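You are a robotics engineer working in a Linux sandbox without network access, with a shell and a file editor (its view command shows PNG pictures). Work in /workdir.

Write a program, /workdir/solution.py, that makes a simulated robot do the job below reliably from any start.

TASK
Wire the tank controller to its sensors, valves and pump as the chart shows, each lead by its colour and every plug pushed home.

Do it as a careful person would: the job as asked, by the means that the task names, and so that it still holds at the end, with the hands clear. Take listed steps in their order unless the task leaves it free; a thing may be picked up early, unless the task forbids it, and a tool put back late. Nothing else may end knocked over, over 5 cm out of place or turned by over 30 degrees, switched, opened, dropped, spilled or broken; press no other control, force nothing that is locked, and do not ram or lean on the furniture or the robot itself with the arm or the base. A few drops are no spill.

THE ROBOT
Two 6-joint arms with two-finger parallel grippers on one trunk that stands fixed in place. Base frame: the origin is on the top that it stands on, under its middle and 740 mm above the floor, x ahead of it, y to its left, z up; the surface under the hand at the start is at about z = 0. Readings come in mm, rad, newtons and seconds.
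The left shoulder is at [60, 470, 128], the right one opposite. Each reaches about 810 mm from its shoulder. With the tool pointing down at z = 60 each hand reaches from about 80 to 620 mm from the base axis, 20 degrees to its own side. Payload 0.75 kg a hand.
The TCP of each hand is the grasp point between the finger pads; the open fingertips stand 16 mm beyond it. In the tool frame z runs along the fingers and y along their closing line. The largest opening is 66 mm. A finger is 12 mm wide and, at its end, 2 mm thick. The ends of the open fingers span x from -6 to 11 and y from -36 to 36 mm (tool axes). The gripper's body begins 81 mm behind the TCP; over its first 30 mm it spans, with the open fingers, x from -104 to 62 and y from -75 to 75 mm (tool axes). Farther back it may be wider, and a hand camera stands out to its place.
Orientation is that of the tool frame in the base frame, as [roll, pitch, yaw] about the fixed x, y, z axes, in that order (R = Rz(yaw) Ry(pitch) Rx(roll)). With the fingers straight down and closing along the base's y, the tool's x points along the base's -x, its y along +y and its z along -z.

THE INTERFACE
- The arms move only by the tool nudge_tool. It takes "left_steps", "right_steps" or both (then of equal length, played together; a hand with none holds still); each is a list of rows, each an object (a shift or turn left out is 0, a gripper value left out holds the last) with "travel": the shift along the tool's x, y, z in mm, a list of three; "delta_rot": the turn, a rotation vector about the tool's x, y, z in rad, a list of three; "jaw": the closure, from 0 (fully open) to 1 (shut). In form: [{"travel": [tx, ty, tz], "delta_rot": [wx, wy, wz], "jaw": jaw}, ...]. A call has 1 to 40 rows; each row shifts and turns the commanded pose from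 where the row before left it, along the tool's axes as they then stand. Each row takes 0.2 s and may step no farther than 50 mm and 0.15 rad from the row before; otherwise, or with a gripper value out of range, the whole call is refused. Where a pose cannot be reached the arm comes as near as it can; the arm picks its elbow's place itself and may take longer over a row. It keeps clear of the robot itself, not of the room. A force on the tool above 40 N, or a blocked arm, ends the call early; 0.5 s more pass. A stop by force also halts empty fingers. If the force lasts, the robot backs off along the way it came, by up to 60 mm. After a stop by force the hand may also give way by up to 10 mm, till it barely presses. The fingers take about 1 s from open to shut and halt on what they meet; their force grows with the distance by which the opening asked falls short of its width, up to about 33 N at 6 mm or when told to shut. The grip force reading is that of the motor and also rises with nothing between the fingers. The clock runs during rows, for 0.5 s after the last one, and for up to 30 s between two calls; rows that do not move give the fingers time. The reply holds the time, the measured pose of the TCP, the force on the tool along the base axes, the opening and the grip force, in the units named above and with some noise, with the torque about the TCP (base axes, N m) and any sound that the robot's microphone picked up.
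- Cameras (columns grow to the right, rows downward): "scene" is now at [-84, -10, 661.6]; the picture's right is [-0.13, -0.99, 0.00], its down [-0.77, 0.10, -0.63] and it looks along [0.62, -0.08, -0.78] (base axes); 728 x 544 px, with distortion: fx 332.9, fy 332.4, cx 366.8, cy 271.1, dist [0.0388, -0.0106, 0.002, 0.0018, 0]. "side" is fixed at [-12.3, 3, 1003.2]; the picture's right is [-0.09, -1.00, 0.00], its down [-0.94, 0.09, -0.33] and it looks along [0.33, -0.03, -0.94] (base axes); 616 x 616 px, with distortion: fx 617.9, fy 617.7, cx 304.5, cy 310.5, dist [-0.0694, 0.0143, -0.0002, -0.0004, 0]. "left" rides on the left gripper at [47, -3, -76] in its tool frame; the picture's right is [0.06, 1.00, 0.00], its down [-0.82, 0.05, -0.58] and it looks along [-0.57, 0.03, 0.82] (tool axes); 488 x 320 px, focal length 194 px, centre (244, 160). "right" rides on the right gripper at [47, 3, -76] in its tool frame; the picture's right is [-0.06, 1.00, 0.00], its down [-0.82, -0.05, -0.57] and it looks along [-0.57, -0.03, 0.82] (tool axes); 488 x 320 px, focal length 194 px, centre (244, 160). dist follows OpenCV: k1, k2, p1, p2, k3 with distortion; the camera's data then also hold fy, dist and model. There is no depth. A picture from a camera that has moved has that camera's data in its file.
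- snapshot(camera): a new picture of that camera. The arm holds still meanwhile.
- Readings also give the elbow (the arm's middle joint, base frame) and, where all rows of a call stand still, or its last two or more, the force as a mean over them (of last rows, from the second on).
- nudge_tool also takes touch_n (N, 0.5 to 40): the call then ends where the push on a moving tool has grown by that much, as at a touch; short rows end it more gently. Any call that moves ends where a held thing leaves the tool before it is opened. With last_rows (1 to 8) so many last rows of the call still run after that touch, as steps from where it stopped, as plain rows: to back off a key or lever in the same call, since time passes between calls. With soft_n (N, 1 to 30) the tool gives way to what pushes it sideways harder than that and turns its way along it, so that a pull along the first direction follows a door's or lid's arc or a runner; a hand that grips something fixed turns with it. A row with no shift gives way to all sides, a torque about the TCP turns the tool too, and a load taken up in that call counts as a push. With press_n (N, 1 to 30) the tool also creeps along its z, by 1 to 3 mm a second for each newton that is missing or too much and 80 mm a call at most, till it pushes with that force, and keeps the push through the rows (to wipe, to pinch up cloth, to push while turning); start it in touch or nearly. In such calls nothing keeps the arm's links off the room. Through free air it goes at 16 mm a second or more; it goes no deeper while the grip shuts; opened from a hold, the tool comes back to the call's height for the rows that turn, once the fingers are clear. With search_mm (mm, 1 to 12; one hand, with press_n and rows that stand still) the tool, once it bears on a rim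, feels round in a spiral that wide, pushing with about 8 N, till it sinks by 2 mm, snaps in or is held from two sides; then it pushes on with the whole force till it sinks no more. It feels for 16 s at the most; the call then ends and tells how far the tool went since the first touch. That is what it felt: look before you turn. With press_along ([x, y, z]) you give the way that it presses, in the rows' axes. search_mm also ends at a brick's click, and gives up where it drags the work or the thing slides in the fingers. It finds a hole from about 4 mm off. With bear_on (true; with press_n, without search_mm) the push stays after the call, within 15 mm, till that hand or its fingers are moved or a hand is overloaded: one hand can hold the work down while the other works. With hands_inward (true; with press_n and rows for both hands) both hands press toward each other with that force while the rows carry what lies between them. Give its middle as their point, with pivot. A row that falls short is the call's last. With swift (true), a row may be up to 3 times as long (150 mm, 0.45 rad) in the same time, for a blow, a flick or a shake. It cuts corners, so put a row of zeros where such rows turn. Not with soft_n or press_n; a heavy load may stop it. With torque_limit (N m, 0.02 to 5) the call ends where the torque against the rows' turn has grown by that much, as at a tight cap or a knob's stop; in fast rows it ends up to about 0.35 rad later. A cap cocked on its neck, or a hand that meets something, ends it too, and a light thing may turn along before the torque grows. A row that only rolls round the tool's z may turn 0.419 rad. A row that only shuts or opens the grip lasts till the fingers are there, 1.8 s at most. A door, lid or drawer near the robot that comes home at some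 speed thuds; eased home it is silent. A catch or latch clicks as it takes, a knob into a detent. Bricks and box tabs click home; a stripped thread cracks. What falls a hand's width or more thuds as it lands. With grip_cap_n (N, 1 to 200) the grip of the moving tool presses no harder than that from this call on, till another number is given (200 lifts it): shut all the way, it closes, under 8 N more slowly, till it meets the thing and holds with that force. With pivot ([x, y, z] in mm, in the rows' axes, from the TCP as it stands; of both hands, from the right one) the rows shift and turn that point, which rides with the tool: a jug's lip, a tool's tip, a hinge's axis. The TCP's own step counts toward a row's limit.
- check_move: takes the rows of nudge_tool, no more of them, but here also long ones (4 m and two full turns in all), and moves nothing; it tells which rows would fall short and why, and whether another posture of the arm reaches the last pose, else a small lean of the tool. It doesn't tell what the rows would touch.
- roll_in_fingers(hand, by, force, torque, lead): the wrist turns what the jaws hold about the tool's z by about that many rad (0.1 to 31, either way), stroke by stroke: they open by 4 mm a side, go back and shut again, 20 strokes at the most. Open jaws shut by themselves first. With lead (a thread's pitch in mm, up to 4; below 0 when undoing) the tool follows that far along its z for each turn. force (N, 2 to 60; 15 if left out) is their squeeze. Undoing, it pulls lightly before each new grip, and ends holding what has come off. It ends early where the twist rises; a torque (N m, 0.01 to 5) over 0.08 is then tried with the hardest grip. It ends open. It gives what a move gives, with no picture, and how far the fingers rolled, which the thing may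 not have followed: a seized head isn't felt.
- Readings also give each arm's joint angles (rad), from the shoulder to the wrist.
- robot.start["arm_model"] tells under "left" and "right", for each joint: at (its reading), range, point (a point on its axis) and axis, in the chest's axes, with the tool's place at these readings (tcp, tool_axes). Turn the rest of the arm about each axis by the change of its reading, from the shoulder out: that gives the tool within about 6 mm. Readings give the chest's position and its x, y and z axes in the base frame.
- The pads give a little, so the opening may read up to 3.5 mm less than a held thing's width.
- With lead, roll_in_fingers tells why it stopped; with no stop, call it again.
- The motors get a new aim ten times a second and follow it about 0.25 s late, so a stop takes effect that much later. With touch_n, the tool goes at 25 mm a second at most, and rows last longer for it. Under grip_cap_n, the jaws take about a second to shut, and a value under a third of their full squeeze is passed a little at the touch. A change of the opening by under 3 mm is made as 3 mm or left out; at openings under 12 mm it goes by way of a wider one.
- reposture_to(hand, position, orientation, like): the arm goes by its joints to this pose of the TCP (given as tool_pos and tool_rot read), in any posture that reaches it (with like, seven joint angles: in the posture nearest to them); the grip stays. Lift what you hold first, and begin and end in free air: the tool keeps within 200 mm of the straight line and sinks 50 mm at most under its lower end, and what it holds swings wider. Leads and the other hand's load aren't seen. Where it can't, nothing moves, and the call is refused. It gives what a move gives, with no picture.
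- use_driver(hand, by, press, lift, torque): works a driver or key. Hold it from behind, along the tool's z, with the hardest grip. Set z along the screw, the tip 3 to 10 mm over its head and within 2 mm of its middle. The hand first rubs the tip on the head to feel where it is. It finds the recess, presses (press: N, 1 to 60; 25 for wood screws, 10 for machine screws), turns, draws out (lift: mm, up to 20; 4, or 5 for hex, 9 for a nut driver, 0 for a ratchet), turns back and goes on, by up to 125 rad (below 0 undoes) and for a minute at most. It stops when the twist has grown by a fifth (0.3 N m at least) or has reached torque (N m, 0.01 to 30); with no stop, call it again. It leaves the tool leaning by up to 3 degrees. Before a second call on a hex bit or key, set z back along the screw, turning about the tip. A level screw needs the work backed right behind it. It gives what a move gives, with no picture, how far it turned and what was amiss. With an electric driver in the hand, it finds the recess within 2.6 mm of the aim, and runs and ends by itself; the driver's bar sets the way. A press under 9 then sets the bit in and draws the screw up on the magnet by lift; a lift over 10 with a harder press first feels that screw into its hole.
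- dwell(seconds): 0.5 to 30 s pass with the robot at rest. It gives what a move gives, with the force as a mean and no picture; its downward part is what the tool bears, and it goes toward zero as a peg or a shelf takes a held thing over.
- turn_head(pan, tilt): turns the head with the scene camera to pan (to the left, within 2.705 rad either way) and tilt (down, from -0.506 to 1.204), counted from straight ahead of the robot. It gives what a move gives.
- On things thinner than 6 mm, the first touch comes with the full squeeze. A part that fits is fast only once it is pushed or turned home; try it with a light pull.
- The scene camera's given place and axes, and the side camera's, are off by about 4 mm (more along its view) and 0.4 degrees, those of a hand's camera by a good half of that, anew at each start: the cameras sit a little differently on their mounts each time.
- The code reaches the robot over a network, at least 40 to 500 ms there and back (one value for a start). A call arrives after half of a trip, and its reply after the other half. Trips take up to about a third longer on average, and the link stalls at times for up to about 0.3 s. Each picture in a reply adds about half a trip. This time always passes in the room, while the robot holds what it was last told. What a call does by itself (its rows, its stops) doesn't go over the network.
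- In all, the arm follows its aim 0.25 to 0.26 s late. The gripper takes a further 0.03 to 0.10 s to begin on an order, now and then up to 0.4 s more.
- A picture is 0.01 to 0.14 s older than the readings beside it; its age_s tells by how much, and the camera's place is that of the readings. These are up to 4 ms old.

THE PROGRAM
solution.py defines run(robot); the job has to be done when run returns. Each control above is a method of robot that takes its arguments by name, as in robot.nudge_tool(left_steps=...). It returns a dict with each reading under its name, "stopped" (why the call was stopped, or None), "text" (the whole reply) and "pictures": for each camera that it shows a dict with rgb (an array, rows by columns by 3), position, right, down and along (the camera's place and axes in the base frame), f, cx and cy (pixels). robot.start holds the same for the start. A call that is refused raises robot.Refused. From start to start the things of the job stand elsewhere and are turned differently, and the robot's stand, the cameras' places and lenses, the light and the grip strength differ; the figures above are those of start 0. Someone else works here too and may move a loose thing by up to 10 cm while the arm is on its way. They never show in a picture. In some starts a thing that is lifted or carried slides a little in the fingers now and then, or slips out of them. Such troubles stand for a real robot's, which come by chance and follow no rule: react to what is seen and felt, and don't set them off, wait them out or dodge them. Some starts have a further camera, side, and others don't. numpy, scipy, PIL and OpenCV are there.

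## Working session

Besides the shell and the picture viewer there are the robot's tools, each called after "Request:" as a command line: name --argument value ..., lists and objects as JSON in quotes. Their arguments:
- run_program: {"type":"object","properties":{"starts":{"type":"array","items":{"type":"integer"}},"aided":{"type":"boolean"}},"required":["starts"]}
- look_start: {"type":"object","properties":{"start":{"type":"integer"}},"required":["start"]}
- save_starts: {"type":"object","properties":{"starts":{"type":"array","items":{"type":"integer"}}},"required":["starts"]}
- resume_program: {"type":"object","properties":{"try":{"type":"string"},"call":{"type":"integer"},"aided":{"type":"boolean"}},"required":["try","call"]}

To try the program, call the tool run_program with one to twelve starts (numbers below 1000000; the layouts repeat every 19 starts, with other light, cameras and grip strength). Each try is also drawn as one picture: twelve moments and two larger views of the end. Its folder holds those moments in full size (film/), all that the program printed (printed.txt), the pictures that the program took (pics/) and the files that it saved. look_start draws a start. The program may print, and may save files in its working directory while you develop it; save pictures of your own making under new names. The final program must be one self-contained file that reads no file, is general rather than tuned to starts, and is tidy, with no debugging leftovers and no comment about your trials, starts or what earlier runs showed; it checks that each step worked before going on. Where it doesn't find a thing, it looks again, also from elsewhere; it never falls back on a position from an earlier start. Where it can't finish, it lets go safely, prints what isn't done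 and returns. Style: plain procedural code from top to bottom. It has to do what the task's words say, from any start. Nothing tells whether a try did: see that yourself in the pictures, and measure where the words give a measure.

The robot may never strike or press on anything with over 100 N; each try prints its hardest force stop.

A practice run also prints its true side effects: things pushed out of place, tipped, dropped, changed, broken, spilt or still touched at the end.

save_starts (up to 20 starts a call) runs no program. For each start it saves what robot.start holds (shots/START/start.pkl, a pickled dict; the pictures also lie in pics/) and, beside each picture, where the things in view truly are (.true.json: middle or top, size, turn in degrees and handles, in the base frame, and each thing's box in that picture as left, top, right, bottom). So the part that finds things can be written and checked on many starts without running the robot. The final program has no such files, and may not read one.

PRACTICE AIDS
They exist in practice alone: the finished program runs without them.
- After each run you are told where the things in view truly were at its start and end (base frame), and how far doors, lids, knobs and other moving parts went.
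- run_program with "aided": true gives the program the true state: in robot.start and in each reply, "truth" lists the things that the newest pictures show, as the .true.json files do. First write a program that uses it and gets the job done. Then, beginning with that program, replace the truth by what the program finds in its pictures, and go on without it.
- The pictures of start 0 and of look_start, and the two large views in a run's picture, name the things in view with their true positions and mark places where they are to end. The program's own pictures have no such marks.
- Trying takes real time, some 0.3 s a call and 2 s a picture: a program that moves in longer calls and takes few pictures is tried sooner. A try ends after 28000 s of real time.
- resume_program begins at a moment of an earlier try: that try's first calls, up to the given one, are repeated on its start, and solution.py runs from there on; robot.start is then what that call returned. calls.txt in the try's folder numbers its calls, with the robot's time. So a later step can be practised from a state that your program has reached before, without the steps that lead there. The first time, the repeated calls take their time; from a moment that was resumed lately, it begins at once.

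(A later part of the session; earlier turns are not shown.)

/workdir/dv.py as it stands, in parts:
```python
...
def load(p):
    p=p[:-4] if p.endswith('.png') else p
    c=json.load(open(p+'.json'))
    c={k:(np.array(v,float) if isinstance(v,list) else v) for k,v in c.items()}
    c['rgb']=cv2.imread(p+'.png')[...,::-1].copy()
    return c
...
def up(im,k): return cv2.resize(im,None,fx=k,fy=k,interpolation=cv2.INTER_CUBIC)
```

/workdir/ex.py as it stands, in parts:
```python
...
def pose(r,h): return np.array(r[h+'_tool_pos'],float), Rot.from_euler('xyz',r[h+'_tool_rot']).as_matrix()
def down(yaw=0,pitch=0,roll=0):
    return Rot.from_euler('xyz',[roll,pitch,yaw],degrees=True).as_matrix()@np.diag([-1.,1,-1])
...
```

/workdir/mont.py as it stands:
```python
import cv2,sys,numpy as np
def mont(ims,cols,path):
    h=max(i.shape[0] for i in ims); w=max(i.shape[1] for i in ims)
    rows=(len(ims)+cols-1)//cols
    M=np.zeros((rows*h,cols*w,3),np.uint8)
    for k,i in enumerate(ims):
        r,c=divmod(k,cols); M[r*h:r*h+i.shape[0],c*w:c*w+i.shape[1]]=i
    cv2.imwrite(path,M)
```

View /workdir/v/a.png

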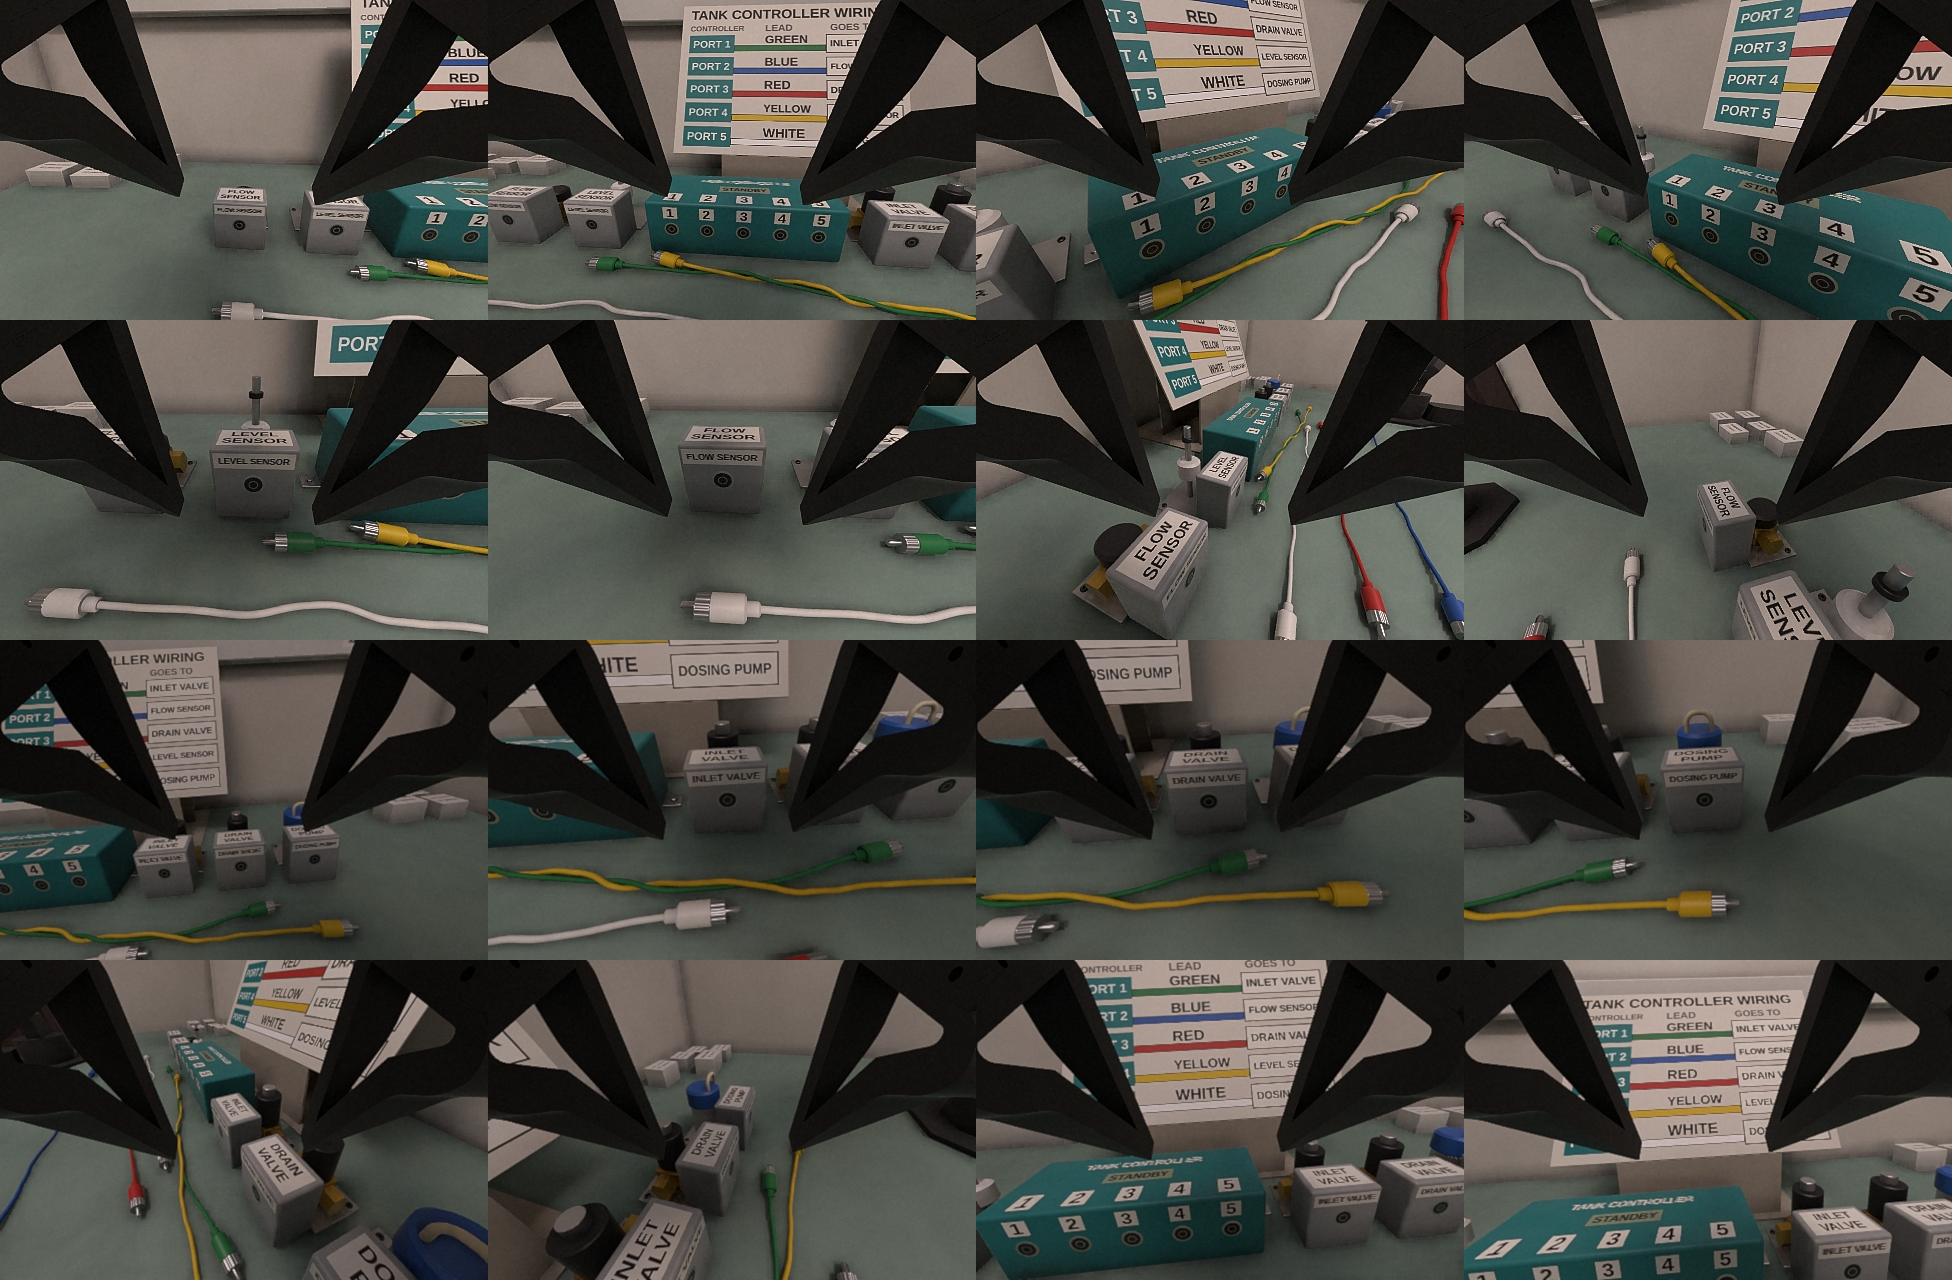

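```bash
mkdir -p /workdir/src; cd /workdir; cat > src/a_base.py <<'E'
from types import SimpleNamespace as Record

import cv2
import numpy as np
from scipy.ndimage import map_coordinates
from scipy.optimize import least_squares, linear_sum_assignment
from scipy.spatial.transform import Rotation

X, Y, Z = np.eye(3)


class Trouble(Exception):
    """A step did not work out."""


# ---------------------------------------------------------------- geometry

def unit(v):
    return v / np.linalg.norm(v, axis=-1, keepdims=True)


def turn(vector):
    """Rotation matrix of a rotation vector."""
    return cv2.Rodrigues(np.asarray(vector, float))[0]


def turn_vector(matrix):
    return Rotation.from_matrix(matrix).as_rotvec()


def tool_axes(heading, lean, roll=0.0):
    """Fingers down with the tool's -x toward heading, leaning back and rolled about that heading."""
    return turn(Z * heading) @ turn(X * roll) @ turn(-Y * lean) @ np.diag([-1.0, 1.0, -1.0])


def blend(a, b, share):
    """The pose part of the way from pose a to pose b."""
    return a[0] + share * (b[0] - a[0]), a[1] @ turn(share * turn_vector(a[1].T @ b[1]))


# ---------------------------------------------------------------- arm model

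JOINTS = [0, 1, 3, 4, 5, 6]


def make_arm(start, name):
    model = start["arm_model"][name]
    chest = np.array(start["chest position"]).round()
    arm = Record(
        name=name, side=1 if name == "left" else -1,
        zero=np.array(model["at"])[JOINTS], limits=np.array(model["range"])[JOINTS],
        points=np.array(model["point"])[JOINTS] + chest, axes=unit(np.array(model["axis"])[JOINTS]),
        tcp=np.array(model["tcp"]) + chest, tool=Rotation.from_matrix(np.array(model["tool_axes"]).T).as_matrix(),
        fault=np.zeros(len(FAULT_SPREAD)), drag=np.zeros((2, 6)), command=None, holding=None)
    note_readings(arm, start)
    camera = make_camera(start["pictures"][name])
    position, axes = arm.read
    arm.mount = (axes.T @ (camera.position - position), axes.T @ camera.axes)
    return arm


def note_readings(arm, reply):
    arm.read = (np.array(reply[arm.name + "_tool_pos"], float),
                Rotation.from_euler("xyz", reply[arm.name + "_tool_rot"]).as_matrix())
    arm.joints = inverse(arm, arm.read, np.array(reply[arm.name + "_joint angles"])[JOINTS])[0]
    arm.opening = reply[arm.name + "_grip_width"]
    arm.force = np.array(reply[arm.name + "_force"])


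def forward(arm, joints):
    """TCP position, tool axes and Jacobian at these joint angles."""
    rotation, shift = np.eye(3), np.zeros(3)
    axes, points = np.empty((6, 3)), np.empty((6, 3))
    for j in range(6):
        axes[j], points[j] = rotation @ arm.axes[j], rotation @ arm.points[j] + shift
        rotation = rotation @ turn(arm.axes[j] * (joints[j] - arm.zero[j]))
        shift = points[j] - rotation @ arm.points[j]
    position = rotation @ arm.tcp + shift
    return position, rotation @ arm.tool, np.vstack([np.cross(axes, position - points).T, axes.T])


def inverse(arm, pose, joints):
    """Joint angles for a pose, searched from the given ones, and whether they reach it."""
    joints = np.array(joints, float)
    for _ in range(40):
        position, axes, jacobian = forward(arm, joints)
        step = np.linalg.solve(jacobian, np.r_[pose[0] - position, turn_vector(pose[1] @ axes.T)])
        size = np.abs(step).max()
        joints += step * min(1.0, 0.35 / max(size, 1e-9))
        if size < 1e-4:
            return joints, True
    return joints, False


def levers(arm, joints):
    """How far each joint lifts the weight of the hand, in mm per rad."""
    _, axes, jacobian = forward(arm, joints)
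    return jacobian[2] + np.cross(jacobian[3:].T, -150 * axes[:, 2])[:, 2]


# Faults of an arm: six joint offsets, bending at five joints, shift and turn of its camera.
FAULT_SPREAD = np.r_[[0.035] * 6, [5e-5] * 4, [1.5] * 3, [0.004] * 3]
BENDING = np.array([0, 1, 9, 0, -10, 0]) * 1e-5


def joint_error(arm, joints, fault=None):
    """True minus read joint angles."""
    fault = arm.fault if fault is None else fault
    return fault[:6] + levers(arm, joints) * (BENDING + np.r_[0, fault[6:10], 0])


def true_pose(arm, joints=None, fault=None):
    joints = arm.joints if joints is None else joints
    return forward(arm, joints + joint_error(arm, joints, fault))[:2]


# ---------------------------------------------------------------- cameras

def make_camera(picture):
    axes = Rotation.from_matrix(np.array([picture["right"], picture["down"], picture["along"]]).T).as_matrix()
    return Record(position=np.array(picture["position"], float), axes=axes, rgb=np.asarray(picture["rgb"]),
                  focal=np.array([picture["f"], picture.get("fy", picture["f"])]),
                  centre=np.array([picture["cx"], picture["cy"]]), dist=picture.get("dist"))


def placed(camera, position, axes):
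    return Record(**{**vars(camera), "position": position, "axes": axes})


def nudged(camera, change):
    """The camera shifted by change[:3] and turned by change[3:6]."""
    return placed(camera, camera.position + change[:3], turn(change[3:6]) @ camera.axes)


def on_hand(arm, camera, fault=None):
    """A hand camera at its true place."""
    fault = arm.fault if fault is None else fault
    position, axes = true_pose(arm, camera.joints, fault)
    return placed(camera, position + axes @ (arm.mount[0] + fault[10:13]), axes @ turn(fault[13:]) @ arm.mount[1])


def project(camera, points):
    local = (points - camera.position) @ camera.axes
    flat = local[..., :2] / np.maximum(local[..., 2:], 1.0)
    if camera.dist is not None:
        k1, k2, p1, p2, k3 = camera.dist
        x, y = np.clip(flat[..., 0], -1.6, 1.6), np.clip(flat[..., 1], -1.6, 1.6)
        r = x * x + y * y
        gain = 1 + r * (k1 + r * (k2 + r * k3))
        flat = np.stack([x * gain + 2 * p1 * x * y + p2 * (r + 2 * x * x),
                         y * gain + p1 * (r + 2 * y * y) + 2 * p2 * x * y], -1)
    return flat * camera.focal + camera.centre


def rectify(camera, image, origin, across, down, size):
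    """The image on a plane: pixel (column, row) shows origin + column * across + row * down."""
    columns, rows = np.meshgrid(np.arange(size[0]), np.arange(size[1]))
    pixels = project(camera, origin + columns[..., None] * across + rows[..., None] * down)
    return cv2.remap(image, pixels.astype(np.float32), None, cv2.INTER_LINEAR)


def sample(image, pixels):
    return map_coordinates(image, [pixels[..., 1], pixels[..., 0]], order=1, cval=0.0)


def finger_corners(opening, side):
    """Corners of one finger in the tool frame."""
    return np.array([[x, side * (opening / 2 + y), z]
                     for z, xs, ys in ((16, (-4, 9), (0, 2)), (-38, (-23, 25), (4, 24)), (-55, (-30, 30), (5, 27)))
                     for x in xs for y in ys], float)


def free_of_fingers(arm, camera, margin=5):
    """1 where the fingers do not hide the view."""
    own = placed(camera, arm.mount[0] + arm.fault[10:13], arm.mount[1])
    mask = np.ones(camera.rgb.shape[:2], np.uint8)
    for side in (1, -1):
        cv2.fillConvexPoly(mask, cv2.convexHull(project(own, finger_corners(camera.opening, side)).astype(np.int32)), 0)
    return cv2.erode(mask, np.ones((2 * margin + 1,) * 2), borderValue=0).astype(np.float32)
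E
cat > t1.py <<'E'
import pickle,sys
exec(open('src/a_base.py').read())
from dv import save,up,mont
def views(s):
    D=pickle.load(open(f'runs/011_start{s}/log.pkl','rb')); S=pickle.load(open(f'shots/{s}/start.pkl','rb'))
    A={h:make_arm(S,h) for h in('left','right')}; V=[]
    for l in D['log']:
        if l['kind']=='snap':
            c=make_camera(l['pic']); c.tag=l['tag']; c.hand=l['cam']; c.truth=l['truth']
            if l['cam']!='scene':
                a=A[l['cam']]; note_readings(a,l['r']); ax=c.axes@a.mount[1].T
                c.joints=inverse(a,(c.position-ax@a.mount[0],ax),a.joints)[0]; c.opening=a.opening
            V.append(c)
    return A,V,D
if __name__=='__main__':
    ims=[]
    for s in(13,16):
        A,V,D=views(s)
        for c in(V[2],V[14]):
            a=A[c.hand]; print(a.mount[0].round(1)); m=free_of_fingers(a,c,0); im=(255*(c.rgb/255)**.6).astype(np.uint8); im[cv2.Canny((m*255).astype(np.uint8),1,1)>0]=[255,0,0]
            ims.append(up(im[::-1,::-1,::-1],1.6))
    mont(ims,2,'v/a.png')
E
python t1.py
```

```text
[ 46.7  -3.4 -74.9]
[ 47.    3.3 -76.3]
[ 46.2  -3.2 -74.4]
[ 47.4   3.  -75.9]
```

View /workdir/v/a.png

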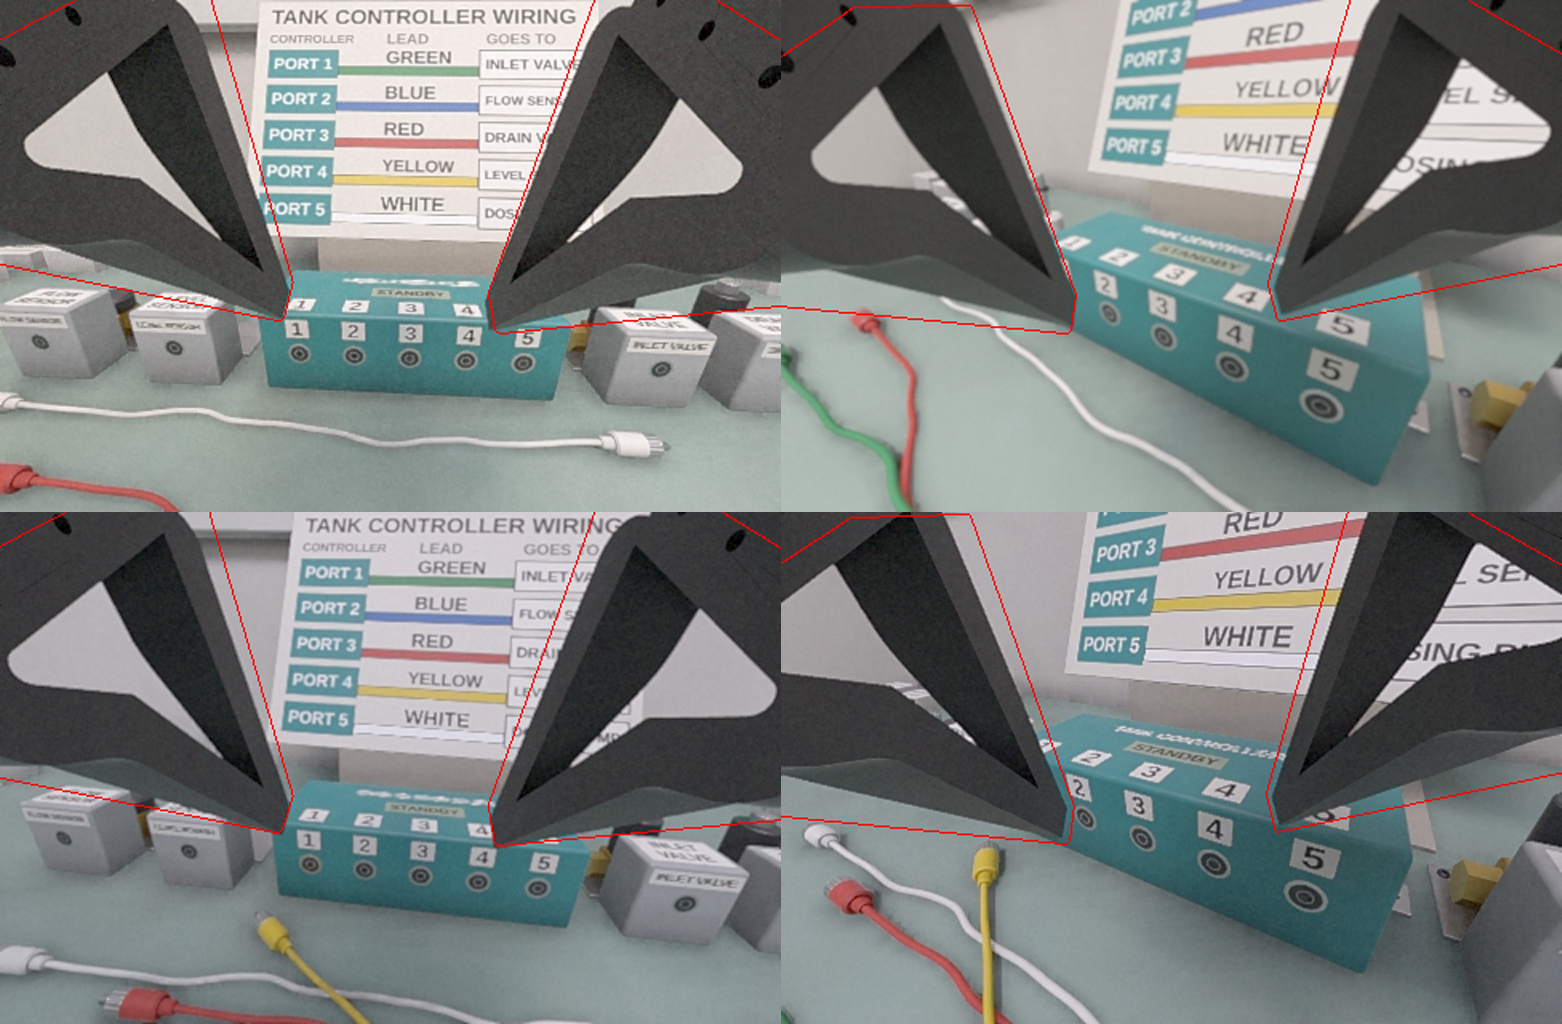

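```bash
cd /workdir; cat > src/b_bench.py <<'E'


# ---------------------------------------------------------------- the equipment and its edges
# Bench frame: origin on the mat under the middle port, x into the front faces, y along the row.

SOCKET_HEIGHT = 40.0
PORT_PITCH = 46.0
PORTS = 5
DIM = dict(zl=63.9, w=9.15, h=8.2, x2=15.2, H=78.0, w2=10.15, d2=9.25, r1=7.3, r2=9.65, dz=61., dw=29., dh=5.5, dx=22., dH=72., dw2=29., dd=16., dr=7.3, xo=0., xl=0., xd=0., xdl=0., zd=0., pitch=46.)


def label_edges(centre, across, along, count):
    """Points on the rim of a white label: place, direction toward the bright side, surface normal."""
    normal = unit(np.cross(across, along))
    edges = []
    for sign in (1, -1):
        edges += [(centre + sign * along + t * across, -sign * unit(along), normal) for t in np.linspace(-.8, .8, count)]
        edges += [(centre + sign * across + t * along, -sign * unit(across), normal) for t in (-.6, 0, .6)]
    return edges


def ring_edges(centre, radius, sign):
    ways = [np.array([0, np.cos(a), np.sin(a)]) for a in np.arange(16) * np.pi / 8]
    return [(centre + radius * way, sign * way, -X) for way in ways]


def port_edges():
    d = Record(**DIM)
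    return np.array(label_edges(np.array([d.xl, 0, d.zl]), -d.w * Y, d.h * Z, 4)
                    + label_edges(np.array([d.x2, 0, d.H]), -d.w2 * Y, d.d2 * X, 4)
                    + ring_edges(SOCKET_HEIGHT * Z + d.xo * X, d.r1, 1) + ring_edges(SOCKET_HEIGHT * Z + d.xo * X, d.r2, -1))


def device_edges():
    d = Record(**DIM)
    return np.array(label_edges(np.array([d.xdl, 0, d.dz]), -d.dw * Y, d.dh * Z, 7)
                    + label_edges(np.array([d.dx, 0, d.dH]), -d.dw2 * Y, d.dd * X, 7)
                    + ring_edges((SOCKET_HEIGHT + d.zd) * Z + d.xd * X, d.dr, 1) * 2)


def socket_edges(sockets):
    """Edge points around the given sockets (ports first, then devices), and the socket of each."""
    parts = [port_edges() if k < PORTS else device_edges() for k in sockets]
    return np.concatenate(parts), np.repeat(sockets, [len(part) for part in parts])


def socket_offsets(bench):
    """bench is x, y and heading of the controller, then the place of each device along the row."""
    return np.r_[(PORTS // 2 - np.arange(PORTS)) * DIM['pitch'], bench[3:]]


def from_bench(bench, points):
    return points @ turn(Z * bench[2]).T + [bench[0], bench[1], 0]


def to_bench(bench, points):
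    return (points - [bench[0], bench[1], 0]) @ turn(Z * bench[2])


def edge_places(bench, edges, owners):
    return from_bench(bench, edges[:, 0] + socket_offsets(bench)[owners, None] * Y)


def picture_normals(camera, points, inward, along):
    """Pixels of edge points, and the edges' normals in the picture, toward the inward side."""
    pixels = project(camera, points)
    tangent = project(camera, points + 0.1 * along) - pixels
    normals = unit(np.c_[-tangent[:, 1], tangent[:, 0]] + 1e-12)
    return pixels, normals * np.sign((normals * (project(camera, points + 0.1 * inward) - pixels)).sum(1))[:, None]


def seen_edges(camera, bench, edges, owners):
    """Pixels and normals of the equipment's edges, and which of them face the camera."""
    points, directions = edge_places(bench, edges, owners), edges[:, 1:] @ turn(Z * bench[2]).T
    pixels, normals = picture_normals(camera, points, directions[:, 0], np.cross(directions[:, 0], directions[:, 1]))
    sight = unit(points - camera.position)
    return pixels, normals, ((sight * directions[:, 1]).sum(1) < -0.35) & (sight @ camera.axes[:, 2] > 0.6)


def find_steps(image, pixels, normals, reach):
    """The sharpest rise of the image along each normal within reach: its pixel and its steepness."""
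    offsets = np.arange(-reach - 0.5, reach + 0.51, 0.25)
    values = sample(image, pixels[:, None] + offsets[:, None] * normals[:, None])
    rise = values[:, 4:] - values[:, :-4]
    best = rise.argmax(1)
    steepness = rise.max(1)
    near = np.abs(np.arange(rise.shape[1]) - best[:, None]) <= 5
    weights = np.maximum(rise - 0.6 * steepness[:, None], 0) * near + 1e-9
    found = (weights * offsets[2:-2]).sum(1) / weights.sum(1)
    return pixels + found[:, None] * normals, steepness * ((best > 0) & (best < rise.shape[1] - 1))


def edge_image(camera):
    """The red channel sets the labels and socket rings off best."""
    red = camera.rgb[..., 0].astype(np.float32)
    return cv2.GaussianBlur(red / np.percentile(red, 97), (0, 0), 0.6)


def slopes(camera, blur):
    image = cv2.GaussianBlur(edge_image(camera), (0, 0), blur)
    slope = np.dstack([cv2.Sobel(image, -1, 1, 0), cv2.Sobel(image, -1, 0, 1)])
    return slope / (np.linalg.norm(slope, axis=2, keepdims=True) + 0.2)


def agreement(slope, pixels, normals):
    """How well the picture's slopes agree with edges expected at these pixels."""
    columns = np.clip(pixels[..., 0].round().astype(int), 0, slope.shape[1] - 1)
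    rows = np.clip(pixels[..., 1].round().astype(int), 0, slope.shape[0] - 1)
    return (slope[rows, columns] * normals).sum((-1, -2))


def find_equipment(camera):
    """The bench vector from a picture of the head camera, or None."""
    top = rectify(camera, camera.rgb.astype(np.float32), np.array([600, 400, 60.0]), -4 * Y, -4 * X, (200, 100))
    teal = cv2.blur(np.log((top[..., 1:].min(2) + 12) / (top[..., 0] + 12)), (60, 25))
    row, column = np.unravel_index(teal.argmax(), teal.shape)
    rough = np.array([600 - 4 * row - 40, 400 - 4 * column, 0.0])
    edges, owners = socket_edges(range(PORTS))
    slope = slopes(camera, 0.7)
    shifts = np.mgrid[-60:61:2, -70:71:2, 0:1].reshape(3, -1).T
    best = (0, None)
    for heading in np.radians([-6, -3, 0, 3, 6]):
        trial = rough + heading * Z
        normals = seen_edges(camera, trial, edges, owners)[1]
        scores = agreement(slope, project(camera, edge_places(trial, edges, owners) + shifts[:, None]), normals)
        best = max(best, (scores.max() / len(edges), trial + shifts[scores.argmax()]), key=lambda pair: pair[0])
    if best[0] < 0.15:
        return None
    bench = best[1]
    face = rectify(camera, edge_image(camera), from_bench(bench, np.array([0, -600, SOCKET_HEIGHT - 20])),
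                   turn(Z * bench[2]) @ Y, Z, (1201, 41))
    face = cv2.blur(face, (7, 5))
    around = np.min([np.roll(face, shift, (0, 1)) for shift in ((0, 15), (0, -15), (14, 0), (14, 14), (14, -14), (-20, 0))], 0)
    darkness = ((around - face) / (around + 0.1))[17:24].max(0)
    darkness[600 - 150:600 + 150] = 0
    devices = []
    for _ in range(PORTS):
        k = darkness.argmax()
        devices.append((k - 600.0, darkness[k]))
        darkness[max(k - 60, 0):k + 60] = 0
    if DEBUG: print(round(best[0],2), bench.round(3), np.array(sorted(devices)).round(2).T.tolist(), darkness.max().round(2))
    if devices[-1][1] < 0.1:
        return None
    return np.r_[bench, sorted((place for place, _ in devices), reverse=True)]


def rough_aim(camera, mask, bench, edges, owners, reach):
    """The turn of the camera that brings the expected edges roughly onto those in the picture."""
    slope = slopes(camera, 1.3) * mask[..., None]
    shifts = np.mgrid[-reach:reach + 1:2, -reach:reach + 1:2].reshape(2, -1).T
    best = (-np.inf, None)
    for roll in np.arange(-reach / 250, reach / 250 + 0.01, 0.04):
        rolled = nudged(camera, np.r_[0, 0, 0, roll * camera.axes[:, 2]])
        pixels, normals, facing = seen_edges(rolled, bench, edges, owners)
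        scores = agreement(slope, pixels[facing] + shifts[:, None], normals[facing])
        right, down = shifts[scores.argmax()] * 0.9 / camera.focal
        best = max(best, (scores.max(), camera.axes @ [down, -right, roll]), key=lambda pair: pair[0])
    return np.r_[0, 0, 0, best[1]]


def match_edges(camera, mask, bench, edges, owners, change, spread, reaches):
    """Refine a change of the camera's pose on the equipment's edges; also gives the edges found."""
    image = edge_image(camera)
    points = edge_places(bench, edges, owners)
    for reach in reaches:
        pixels, normals, facing = seen_edges(nudged(camera, change), bench, edges, owners)
        found, steepness = find_steps(image, pixels, normals, reach)
        expected = facing & (sample(mask, pixels) > 0.99)
        good = expected & (steepness > 0.025)

        def misfit(change):
            return np.r_[((project(nudged(camera, change), points[good]) - found[good]) * normals[good]).sum(1) / 0.5,
                         change / spread]

        fit = least_squares(misfit, change, loss="soft_l1", x_scale=spread, ftol=1e-4)
        change = fit.x
    good[good] = np.abs(fit.fun[:-6]) < 1.6
    return Record(change=change, edges=edges[good], owners=owners[good], pixels=found[good], normals=normals[good],
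                  share=good.sum() / max(expected.sum(), 1))
DEBUG=True
E
cat > t2.py <<'E'
from t1 import *
exec(open('src/b_bench.py').read())
import time
for s in range(19):
    S=pickle.load(open(f'shots/{s}/start.pkl','rb')); t=time.time(); print(s,end=' '); b=find_equipment(make_camera(S['pictures']['scene']))
for s in(3,10,11,12,13,16):
    A,V,D=views(s); t=time.time();print(s,end=' '); b=find_equipment(V[0]); 
print(time.time()-t)
E
python t2.py
```

```text
0 0.49 [414. -16.   0.] [[-397.0, -300.0, -199.0, 200.0, 321.0], [0.46, 0.5, 0.48, 0.51, 0.49]] 0.02
1 0.47 [414. -74.   0.] [[-393.0, -295.0, -197.0, 197.0, 316.0], [0.44, 0.5, 0.47, 0.55, 0.47]] 0.03
2 0.46 [376. -22.   0.] [[-403.0, -302.0, -201.0, 201.0, 323.0], [0.47, 0.44, 0.45, 0.51, 0.5]] 0.0
3 0.48 [416. -66.   0.] [[-398.0, -298.0, -199.0, 201.0, 320.0], [0.49, 0.5, 0.45, 0.51, 0.52]] 0.03
4 0.49 [428.  28.   0.] [[-400.0, -300.0, -200.0, 201.0, 321.0], [0.46, 0.46, 0.48, 0.48, 0.49]] 0.02
5 0.44 [422.  32.   0.] [[-397.0, -299.0, -198.0, 200.0, 322.0], [0.47, 0.46, 0.47, 0.49, 0.46]] 0.03
6 0.47 [372.  28.   0.] [[-402.0, -301.0, -199.0, 200.0, 320.0], [0.51, 0.51, 0.53, 0.49, 0.45]] 0.01
7 0.42 [418. -66.   0.] [[-399.0, -300.0, -199.0, 198.0, 316.0], [0.48, 0.5, 0.52, 0.5, 0.47]] 0.01
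8 0.44 [378. -72.   0.] [[-400.0, -299.0, -200.0, 201.0, 319.0], [0.4, 0.44, 0.48, 0.48, 0.47]] 0.1
9 0.42 [380.  76.   0.] [[-406.0, -305.0, -203.0, 204.0, 329.0], [0.37, 0.47, 0.49, 0.5, 0.49]] 0.02
10 0.48 [320. 132.   0.] [[-402.0, -302.0, -199.0, 198.0, 318.0], [0.48, 0.49, 0.45, 0.48, 0.45]] 0.01
11 0.47 [370. -16.   0.] [[-400.0, -301.0, -200.0, 198.0, 318.0], [0.46, 0.48, 0.49, 0.51, 0.47]] 0.01
12 0.43 [412.  26.   0.] [[-600.0, -396.0, -199.0, 198.0, 317.0], [0.48, 0.47, 0.47, 0.5, 0.49]] 0.45
13 0.46 [410.  36.   0.] [[-396.0, -296.0, -198.0, 197.0, 312.0], [0.5, 0.51, 0.49, 0.44, 0.42]] 0.02
14 0.43 [428.  28.   0.] [[-407.0, -306.0, -203.0, 203.0, 326.0], [0.5, 0.48, 0.5, 0.5, 0.48]] 0.01
15 0.45 [424.  34.   0.] [[-398.0, -298.0, -200.0, 200.0, 320.0], [0.48, 0.46, 0.46, 0.48, 0.44]] 0.38
16 0.46 [366.  78.   0.] [[-407.0, -305.0, -203.0, 202.0, 323.0], [0.49, 0.49, 0.52, 0.51, 0.49]] 0.22
17 0.48 [424.  86.   0.] [[-398.0, -298.0, -200.0, 201.0, 320.0], [0.44, 0.48, 0.49, 0.5, 0.51]] 0.06
18 0.47 [420.  30.   0.] [[-392.0, -294.0, -197.0, 196.0, 315.0], [0.47, 0.48, 0.5, 0.5, 0.46]] 0.03
3 0.5 [416. -66.   0.] [[-397.0, -298.0, -198.0, 201.0, 320.0], [0.5, 0.53, 0.45, 0.55, 0.55]] 0.05
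10 0.46 [322. 132.   0.] [[-401.0, -301.0, -200.0, 199.0, 320.0], [0.48, 0.46, 0.48, 0.5, 0.45]] 0.02
11 0.49 [370. -16.   0.] [[-400.0, -300.0, -199.0, 199.0, 318.0], [0.48, 0.49, 0.49, 0.51, 0.47]] 0.04
12 0.41 [414.  26.   0.] [[-397.0, -298.0, -199.0, 199.0, 317.0], [0.5, 0.47, 0.49, 0.48, 0.51]] 0.02
13 0.45 [410.  36.   0.] [[-395.0, -295.0, -198.0, 194.0, 312.0], [0.48, 0.51, 0.51, 0.42, 0.44]] 0.02
16 0.47 [364.  80.   0.] [[-406.0, -303.0, -202.0, 200.0, 321.0], [0.5, 0.47, 0.5, 0.47, 0.46]] 0.02
0.5208916664123535
```

```bash
cd /workdir; python - <<'E'
s=open('src/b_bench.py').read()
s=s.replace("    darkness[600 - 150:600 + 150] = 0\n","    distance = np.abs(np.arange(-600, 601))\n    darkness *= (distance > 150) & (distance < 560) & (face[40] > 1.2 * face[3])\n")
s=s.replace("DEBUG=True\n",'''

# ---------------------------------------------------------------- calibrating the arms on the equipment

def calibrate(job, arm):
    """Fit the arm's faults and the equipment's place to all the arm's views of the equipment."""
    count = len(FAULT_SPREAD)
    spread = np.r_[FAULT_SPREAD, job.bench_spread]
    expected = np.r_[np.zeros(count), job.bench_expected]

    def misfit(values):
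        parts = [(values - expected) / spread]
        for camera, match in arm.views:
            pixels = project(on_hand(arm, camera, values[:count]), edge_places(values[count:], match.edges, match.owners))
            parts.append(((pixels - match.pixels) * match.normals).sum(1) * 10 / np.sqrt(len(pixels) + 40))
        return np.concatenate(parts)

    values = least_squares(misfit, np.r_[arm.fault, job.bench], x_scale=spread, ftol=1e-3).x
    arm.fault, job.bench = values[:count], values[count:]


def match_view(job, arm, camera):
    """Find the equipment in a hand picture and add that view to the arm's calibration."""
    doubt = 1 / (1 + len(arm.views))
    mask = free_of_fingers(arm, camera)
    edges, owners = socket_edges(range(2 * PORTS))
    true = on_hand(arm, camera)
    change = rough_aim(true, mask, job.bench, edges, owners, 8 + 2 * int(14 * doubt))
    match = match_edges(true, mask, job.bench, edges, owners, change, np.r_[[15 * doubt] * 3, [0.1] * 3], (4, 3, 2, 2, 1.5))
    if match.share > 0.5 and len(match.pixels) > 30:
        arm.views.append((camera, match))
        calibrate(job, arm)
    return match
DEBUG=True
''')
open('src/b_bench.py','w').write(s)
s=open('src/a_base.py').read().replace("command=None,","command=None, views=[],"); open('src/a_base.py','w').write(s)
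E
cat > t3.py <<'E'
from t1 import *
exec(open('src/b_bench.py').read()); DEBUG=False
np.set_printoptions(precision=2,suppress=True,linewidth=200)
import time
def cal(s,verbose=True):
    A,V,D=views(s); b=find_equipment(V[0]); out={}
    for h,a in A.items():
        job=Record(bench=b.copy(),bench_expected=b.copy(),bench_spread=np.r_[5,5,.02,[5]*5])
        W=[c for c in V if c.hand==h]; W=W[1:6]+W[:1]+W[6:]; t=time.time(); o=''
        for c in W:
            m=match_view(job,a,c); o+=' %d/%.2f'%(len(m.pixels),m.share)
        res=[np.sqrt(np.mean(((project(on_hand(a,c),edge_places(job.bench,m.edges,m.owners))-m.pixels)*m.normals).sum(1)**2)) for c,m in a.views]
        if verbose: print(s,h,o,'%.1fs'%(time.time()-t)); print('   ',np.array(res),job.bench); print('   ',np.degrees(a.fault[:6]),a.fault[6:10]*1e5,a.fault[10:13],np.degrees(a.fault[13:]))
        out[h]=(a,job)
    return out
if __name__=='__main__':
    R={s:cal(s) for s in(3,11,12,13,16)}
    pickle.dump(R,open('cal.pkl','wb'))
    ims=[]
    for s in (13,16):
      for h in('left','right'):
        a,job=R[s][h]
        for c,m in a.views:
            if c.tag=='dev':
                t=on_hand(a,c); k=5+np.argmin(abs(from_bench(job.bench,job.bench[3:,None]*Y)[:,1]-t.position[1])); y=socket_offsets(job.bench)[k]; B=turn(Z*job.bench[2])
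                f=rectify(t,c.rgb,from_bench(job.bench,np.array([0,y+40,80.])),-B@Y/5,-Z/5,(400,400)); tp=rectify(t,c.rgb,from_bench(job.bench,np.array([50,y+40,72.])),-B@Y/5,-B@X/5,(400,250))
                im=(255*(np.vstack([tp,f])/255)**.6).astype(np.uint8)[...,::-1].copy(); im[::50,::4]=255; im[::4,::50]=255; ims.append(im)
    mont(ims[:10],5,'v/a.png')
E
python t3.py
```

```text
3 left  378/0.85 233/1.00 236/1.00 176/1.00 215/0.96 220/0.93 51/0.80 57/0.81 12/0.75 48/0.91 33/1.00 1.9s
    [0.33 0.27 0.33 0.26 0.24 0.34 0.31 0.32 1.03 1.14] [ 417.02  -67.88    0.    319.61  199.94 -199.54 -298.99 -397.  ]
    [-0.06  0.16  0.14 -0.37  1.1  -1.53] [-0.98 -7.46  5.42  7.87] [-2.83  2.03 -0.24] [ 0.17 -0.02 -0.02]
3 right  324/0.96 203/0.98 258/1.00 147/1.00 288/0.96 224/0.88 69/0.81 62/0.78 58/0.82 54/0.90 49/0.98 360/0.93 198/0.85 2.7s
    [0.2  0.56 0.39 0.23 0.24 0.27 0.42 0.43 0.45 1.1  0.84 0.24 0.27] [ 418.26  -64.84    0.01  320.    199.13 -199.71 -299.98 -399.71]
    [-0.43 -0.53  0.37  3.19 -0.82  5.26] [-1.69 -7.87 -7.9   7.48] [-2.6  -0.64  4.67] [ 0.04 -0.24  0.08]
11 left  435/0.91 249/1.00 309/1.00 151/1.00 206/0.99 256/0.90 56/0.81 56/0.86 11/0.73 49/0.91 35/1.00 1.9s
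    [0.29 0.34 0.28 0.3  0.31 0.36 0.26 0.35 1.09 1.08] [ 372.35  -17.66   -0.    319.35  199.6  -200.32 -300.06 -400.  ]
    [ 1.17 -0.17  0.12 -3.11 -1.87 -3.58] [ -2.13 -10.7    4.03   9.17] [-3.3   1.77 -0.03] [ 0.21 -0.12  0.01]
11 right  84/0.17 184/0.97 233/1.00 126/1.00 204/0.99 188/0.80 60/0.81 63/0.82 58/0.81 47/0.82 45/0.94 345/0.90 76/0.70 2.5s
    [0.65 0.32 0.32 0.46 0.3  0.35 0.31 0.36 1.15 0.75 0.34 0.43] [ 363.39  -21.38   -0.02  320.    196.35 -199.83 -300.07 -400.31]
    [-1.08  0.04 -0.05  1.61  3.95  0.37] [-0.8  -8.35 -0.33 12.47] [-1.03 -0.42  3.71] [-0.26 -0.06  0.01]
12 left  421/0.92 195/0.99 263/1.00 153/1.00 238/0.95 195/0.89 52/0.80 51/0.80 8/0.89 49/0.94 30/1.00 1.6s
    [0.3  0.23 0.23 0.23 0.21 0.25 0.24 0.28 0.89] [ 409.63   31.88    0.    319.62  199.77 -200.03 -298.   -397.  ]
    [ 0.4  -0.57  0.61 -1.38  1.91  1.21] [-1.97 -9.79  1.66 14.53] [-0.99  2.11  2.37] [-0.02 -0.2  -0.06]
12 right  346/0.80 217/0.97 292/1.00 174/1.00 249/0.95 279/0.86 50/0.79 52/0.80 52/0.80 52/0.87 51/0.94 406/0.94 161/0.87 2.7s
    [0.35 0.6  0.28 0.25 0.3  0.31 0.23 0.22 0.28 1.11 0.84 0.27 0.24] [ 418.62   31.12    0.01  320.    199.72 -199.5  -299.9  -400.19]
    [ 0.45  0.19 -0.26 -0.89 -0.06  1.72] [ -0.73 -10.31  -2.2    5.11] [ 3.4  -1.15  0.43] [-0.23 -0.16  0.05]
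13 left  356/0.81 221/0.97 272/1.00 156/1.00 236/0.95 175/0.83 59/0.82 59/0.82 5/1.00 49/0.91 30/1.00 1.6s
    [0.53 0.81 0.3  0.27 0.29 0.38 0.46 0.32 0.97] [ 417.02   28.34   -0.01  319.96  199.16 -199.05 -295.96 -395.  ]
    [-0.   -0.27  0.19  0.3   0.71 -0.57] [-2.52 -7.88  7.01  9.05] [-0.43 -1.84 -3.36] [-0.21  0.02  0.04]
13 right  325/0.74 235/0.98 284/0.99 165/1.00 224/0.90 295/0.89 59/0.82 58/0.81 63/0.83 48/0.89 51/0.91 401/0.94 203/0.91 2.7s
    [0.51 0.44 0.43 0.38 0.44 0.49 0.4  0.38 0.43 1.19 0.66 0.41 0.36] [ 412.42   36.16    0.02  317.75  198.28 -199.82 -299.81 -399.96]
    [ 0.4   0.13 -0.3   1.09  0.58 -2.58] [-0.47 -8.32 -6.47  7.67] [1.24 1.78 0.45] [-0.33  0.07 -0.07]
16 left  404/0.91 187/0.96 245/1.00 129/1.00 248/0.95 198/0.91 60/0.82 59/0.82 4/1.00 48/0.83 28/1.00 1.6s
    [0.3  0.31 0.37 0.36 0.36 0.32 0.33 0.32 0.63] [ 365.92   78.26   -0.    319.64  200.01 -199.53 -303.   -406.  ]
    [ 0.1  -0.38  0.16  0.48  1.29  2.6 ] [-0.59 -7.35 -4.28  8.54] [-1.7  -0.17  0.67] [ 0.03  0.12 -0.03]
16 right  377/0.92 210/1.00 223/1.00 174/1.00 245/0.95 224/0.79 50/0.79 58/0.82 59/0.82 50/0.89 52/0.96 407/0.93 176/0.85 2.7s
    [0.26 0.23 0.24 0.2  0.28 0.22 0.25 0.26 0.21 0.87 0.92 0.24 0.28] [ 364.74   82.21   -0.    321.    199.93 -200.01 -300.01 -399.85]
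    [-0.64  0.16  0.2   2.12  1.24  1.37] [-1.31 -8.22  0.8  10.72] [-0.58 -0.04  2.78] [-0.29 -0.19  0.02]
```

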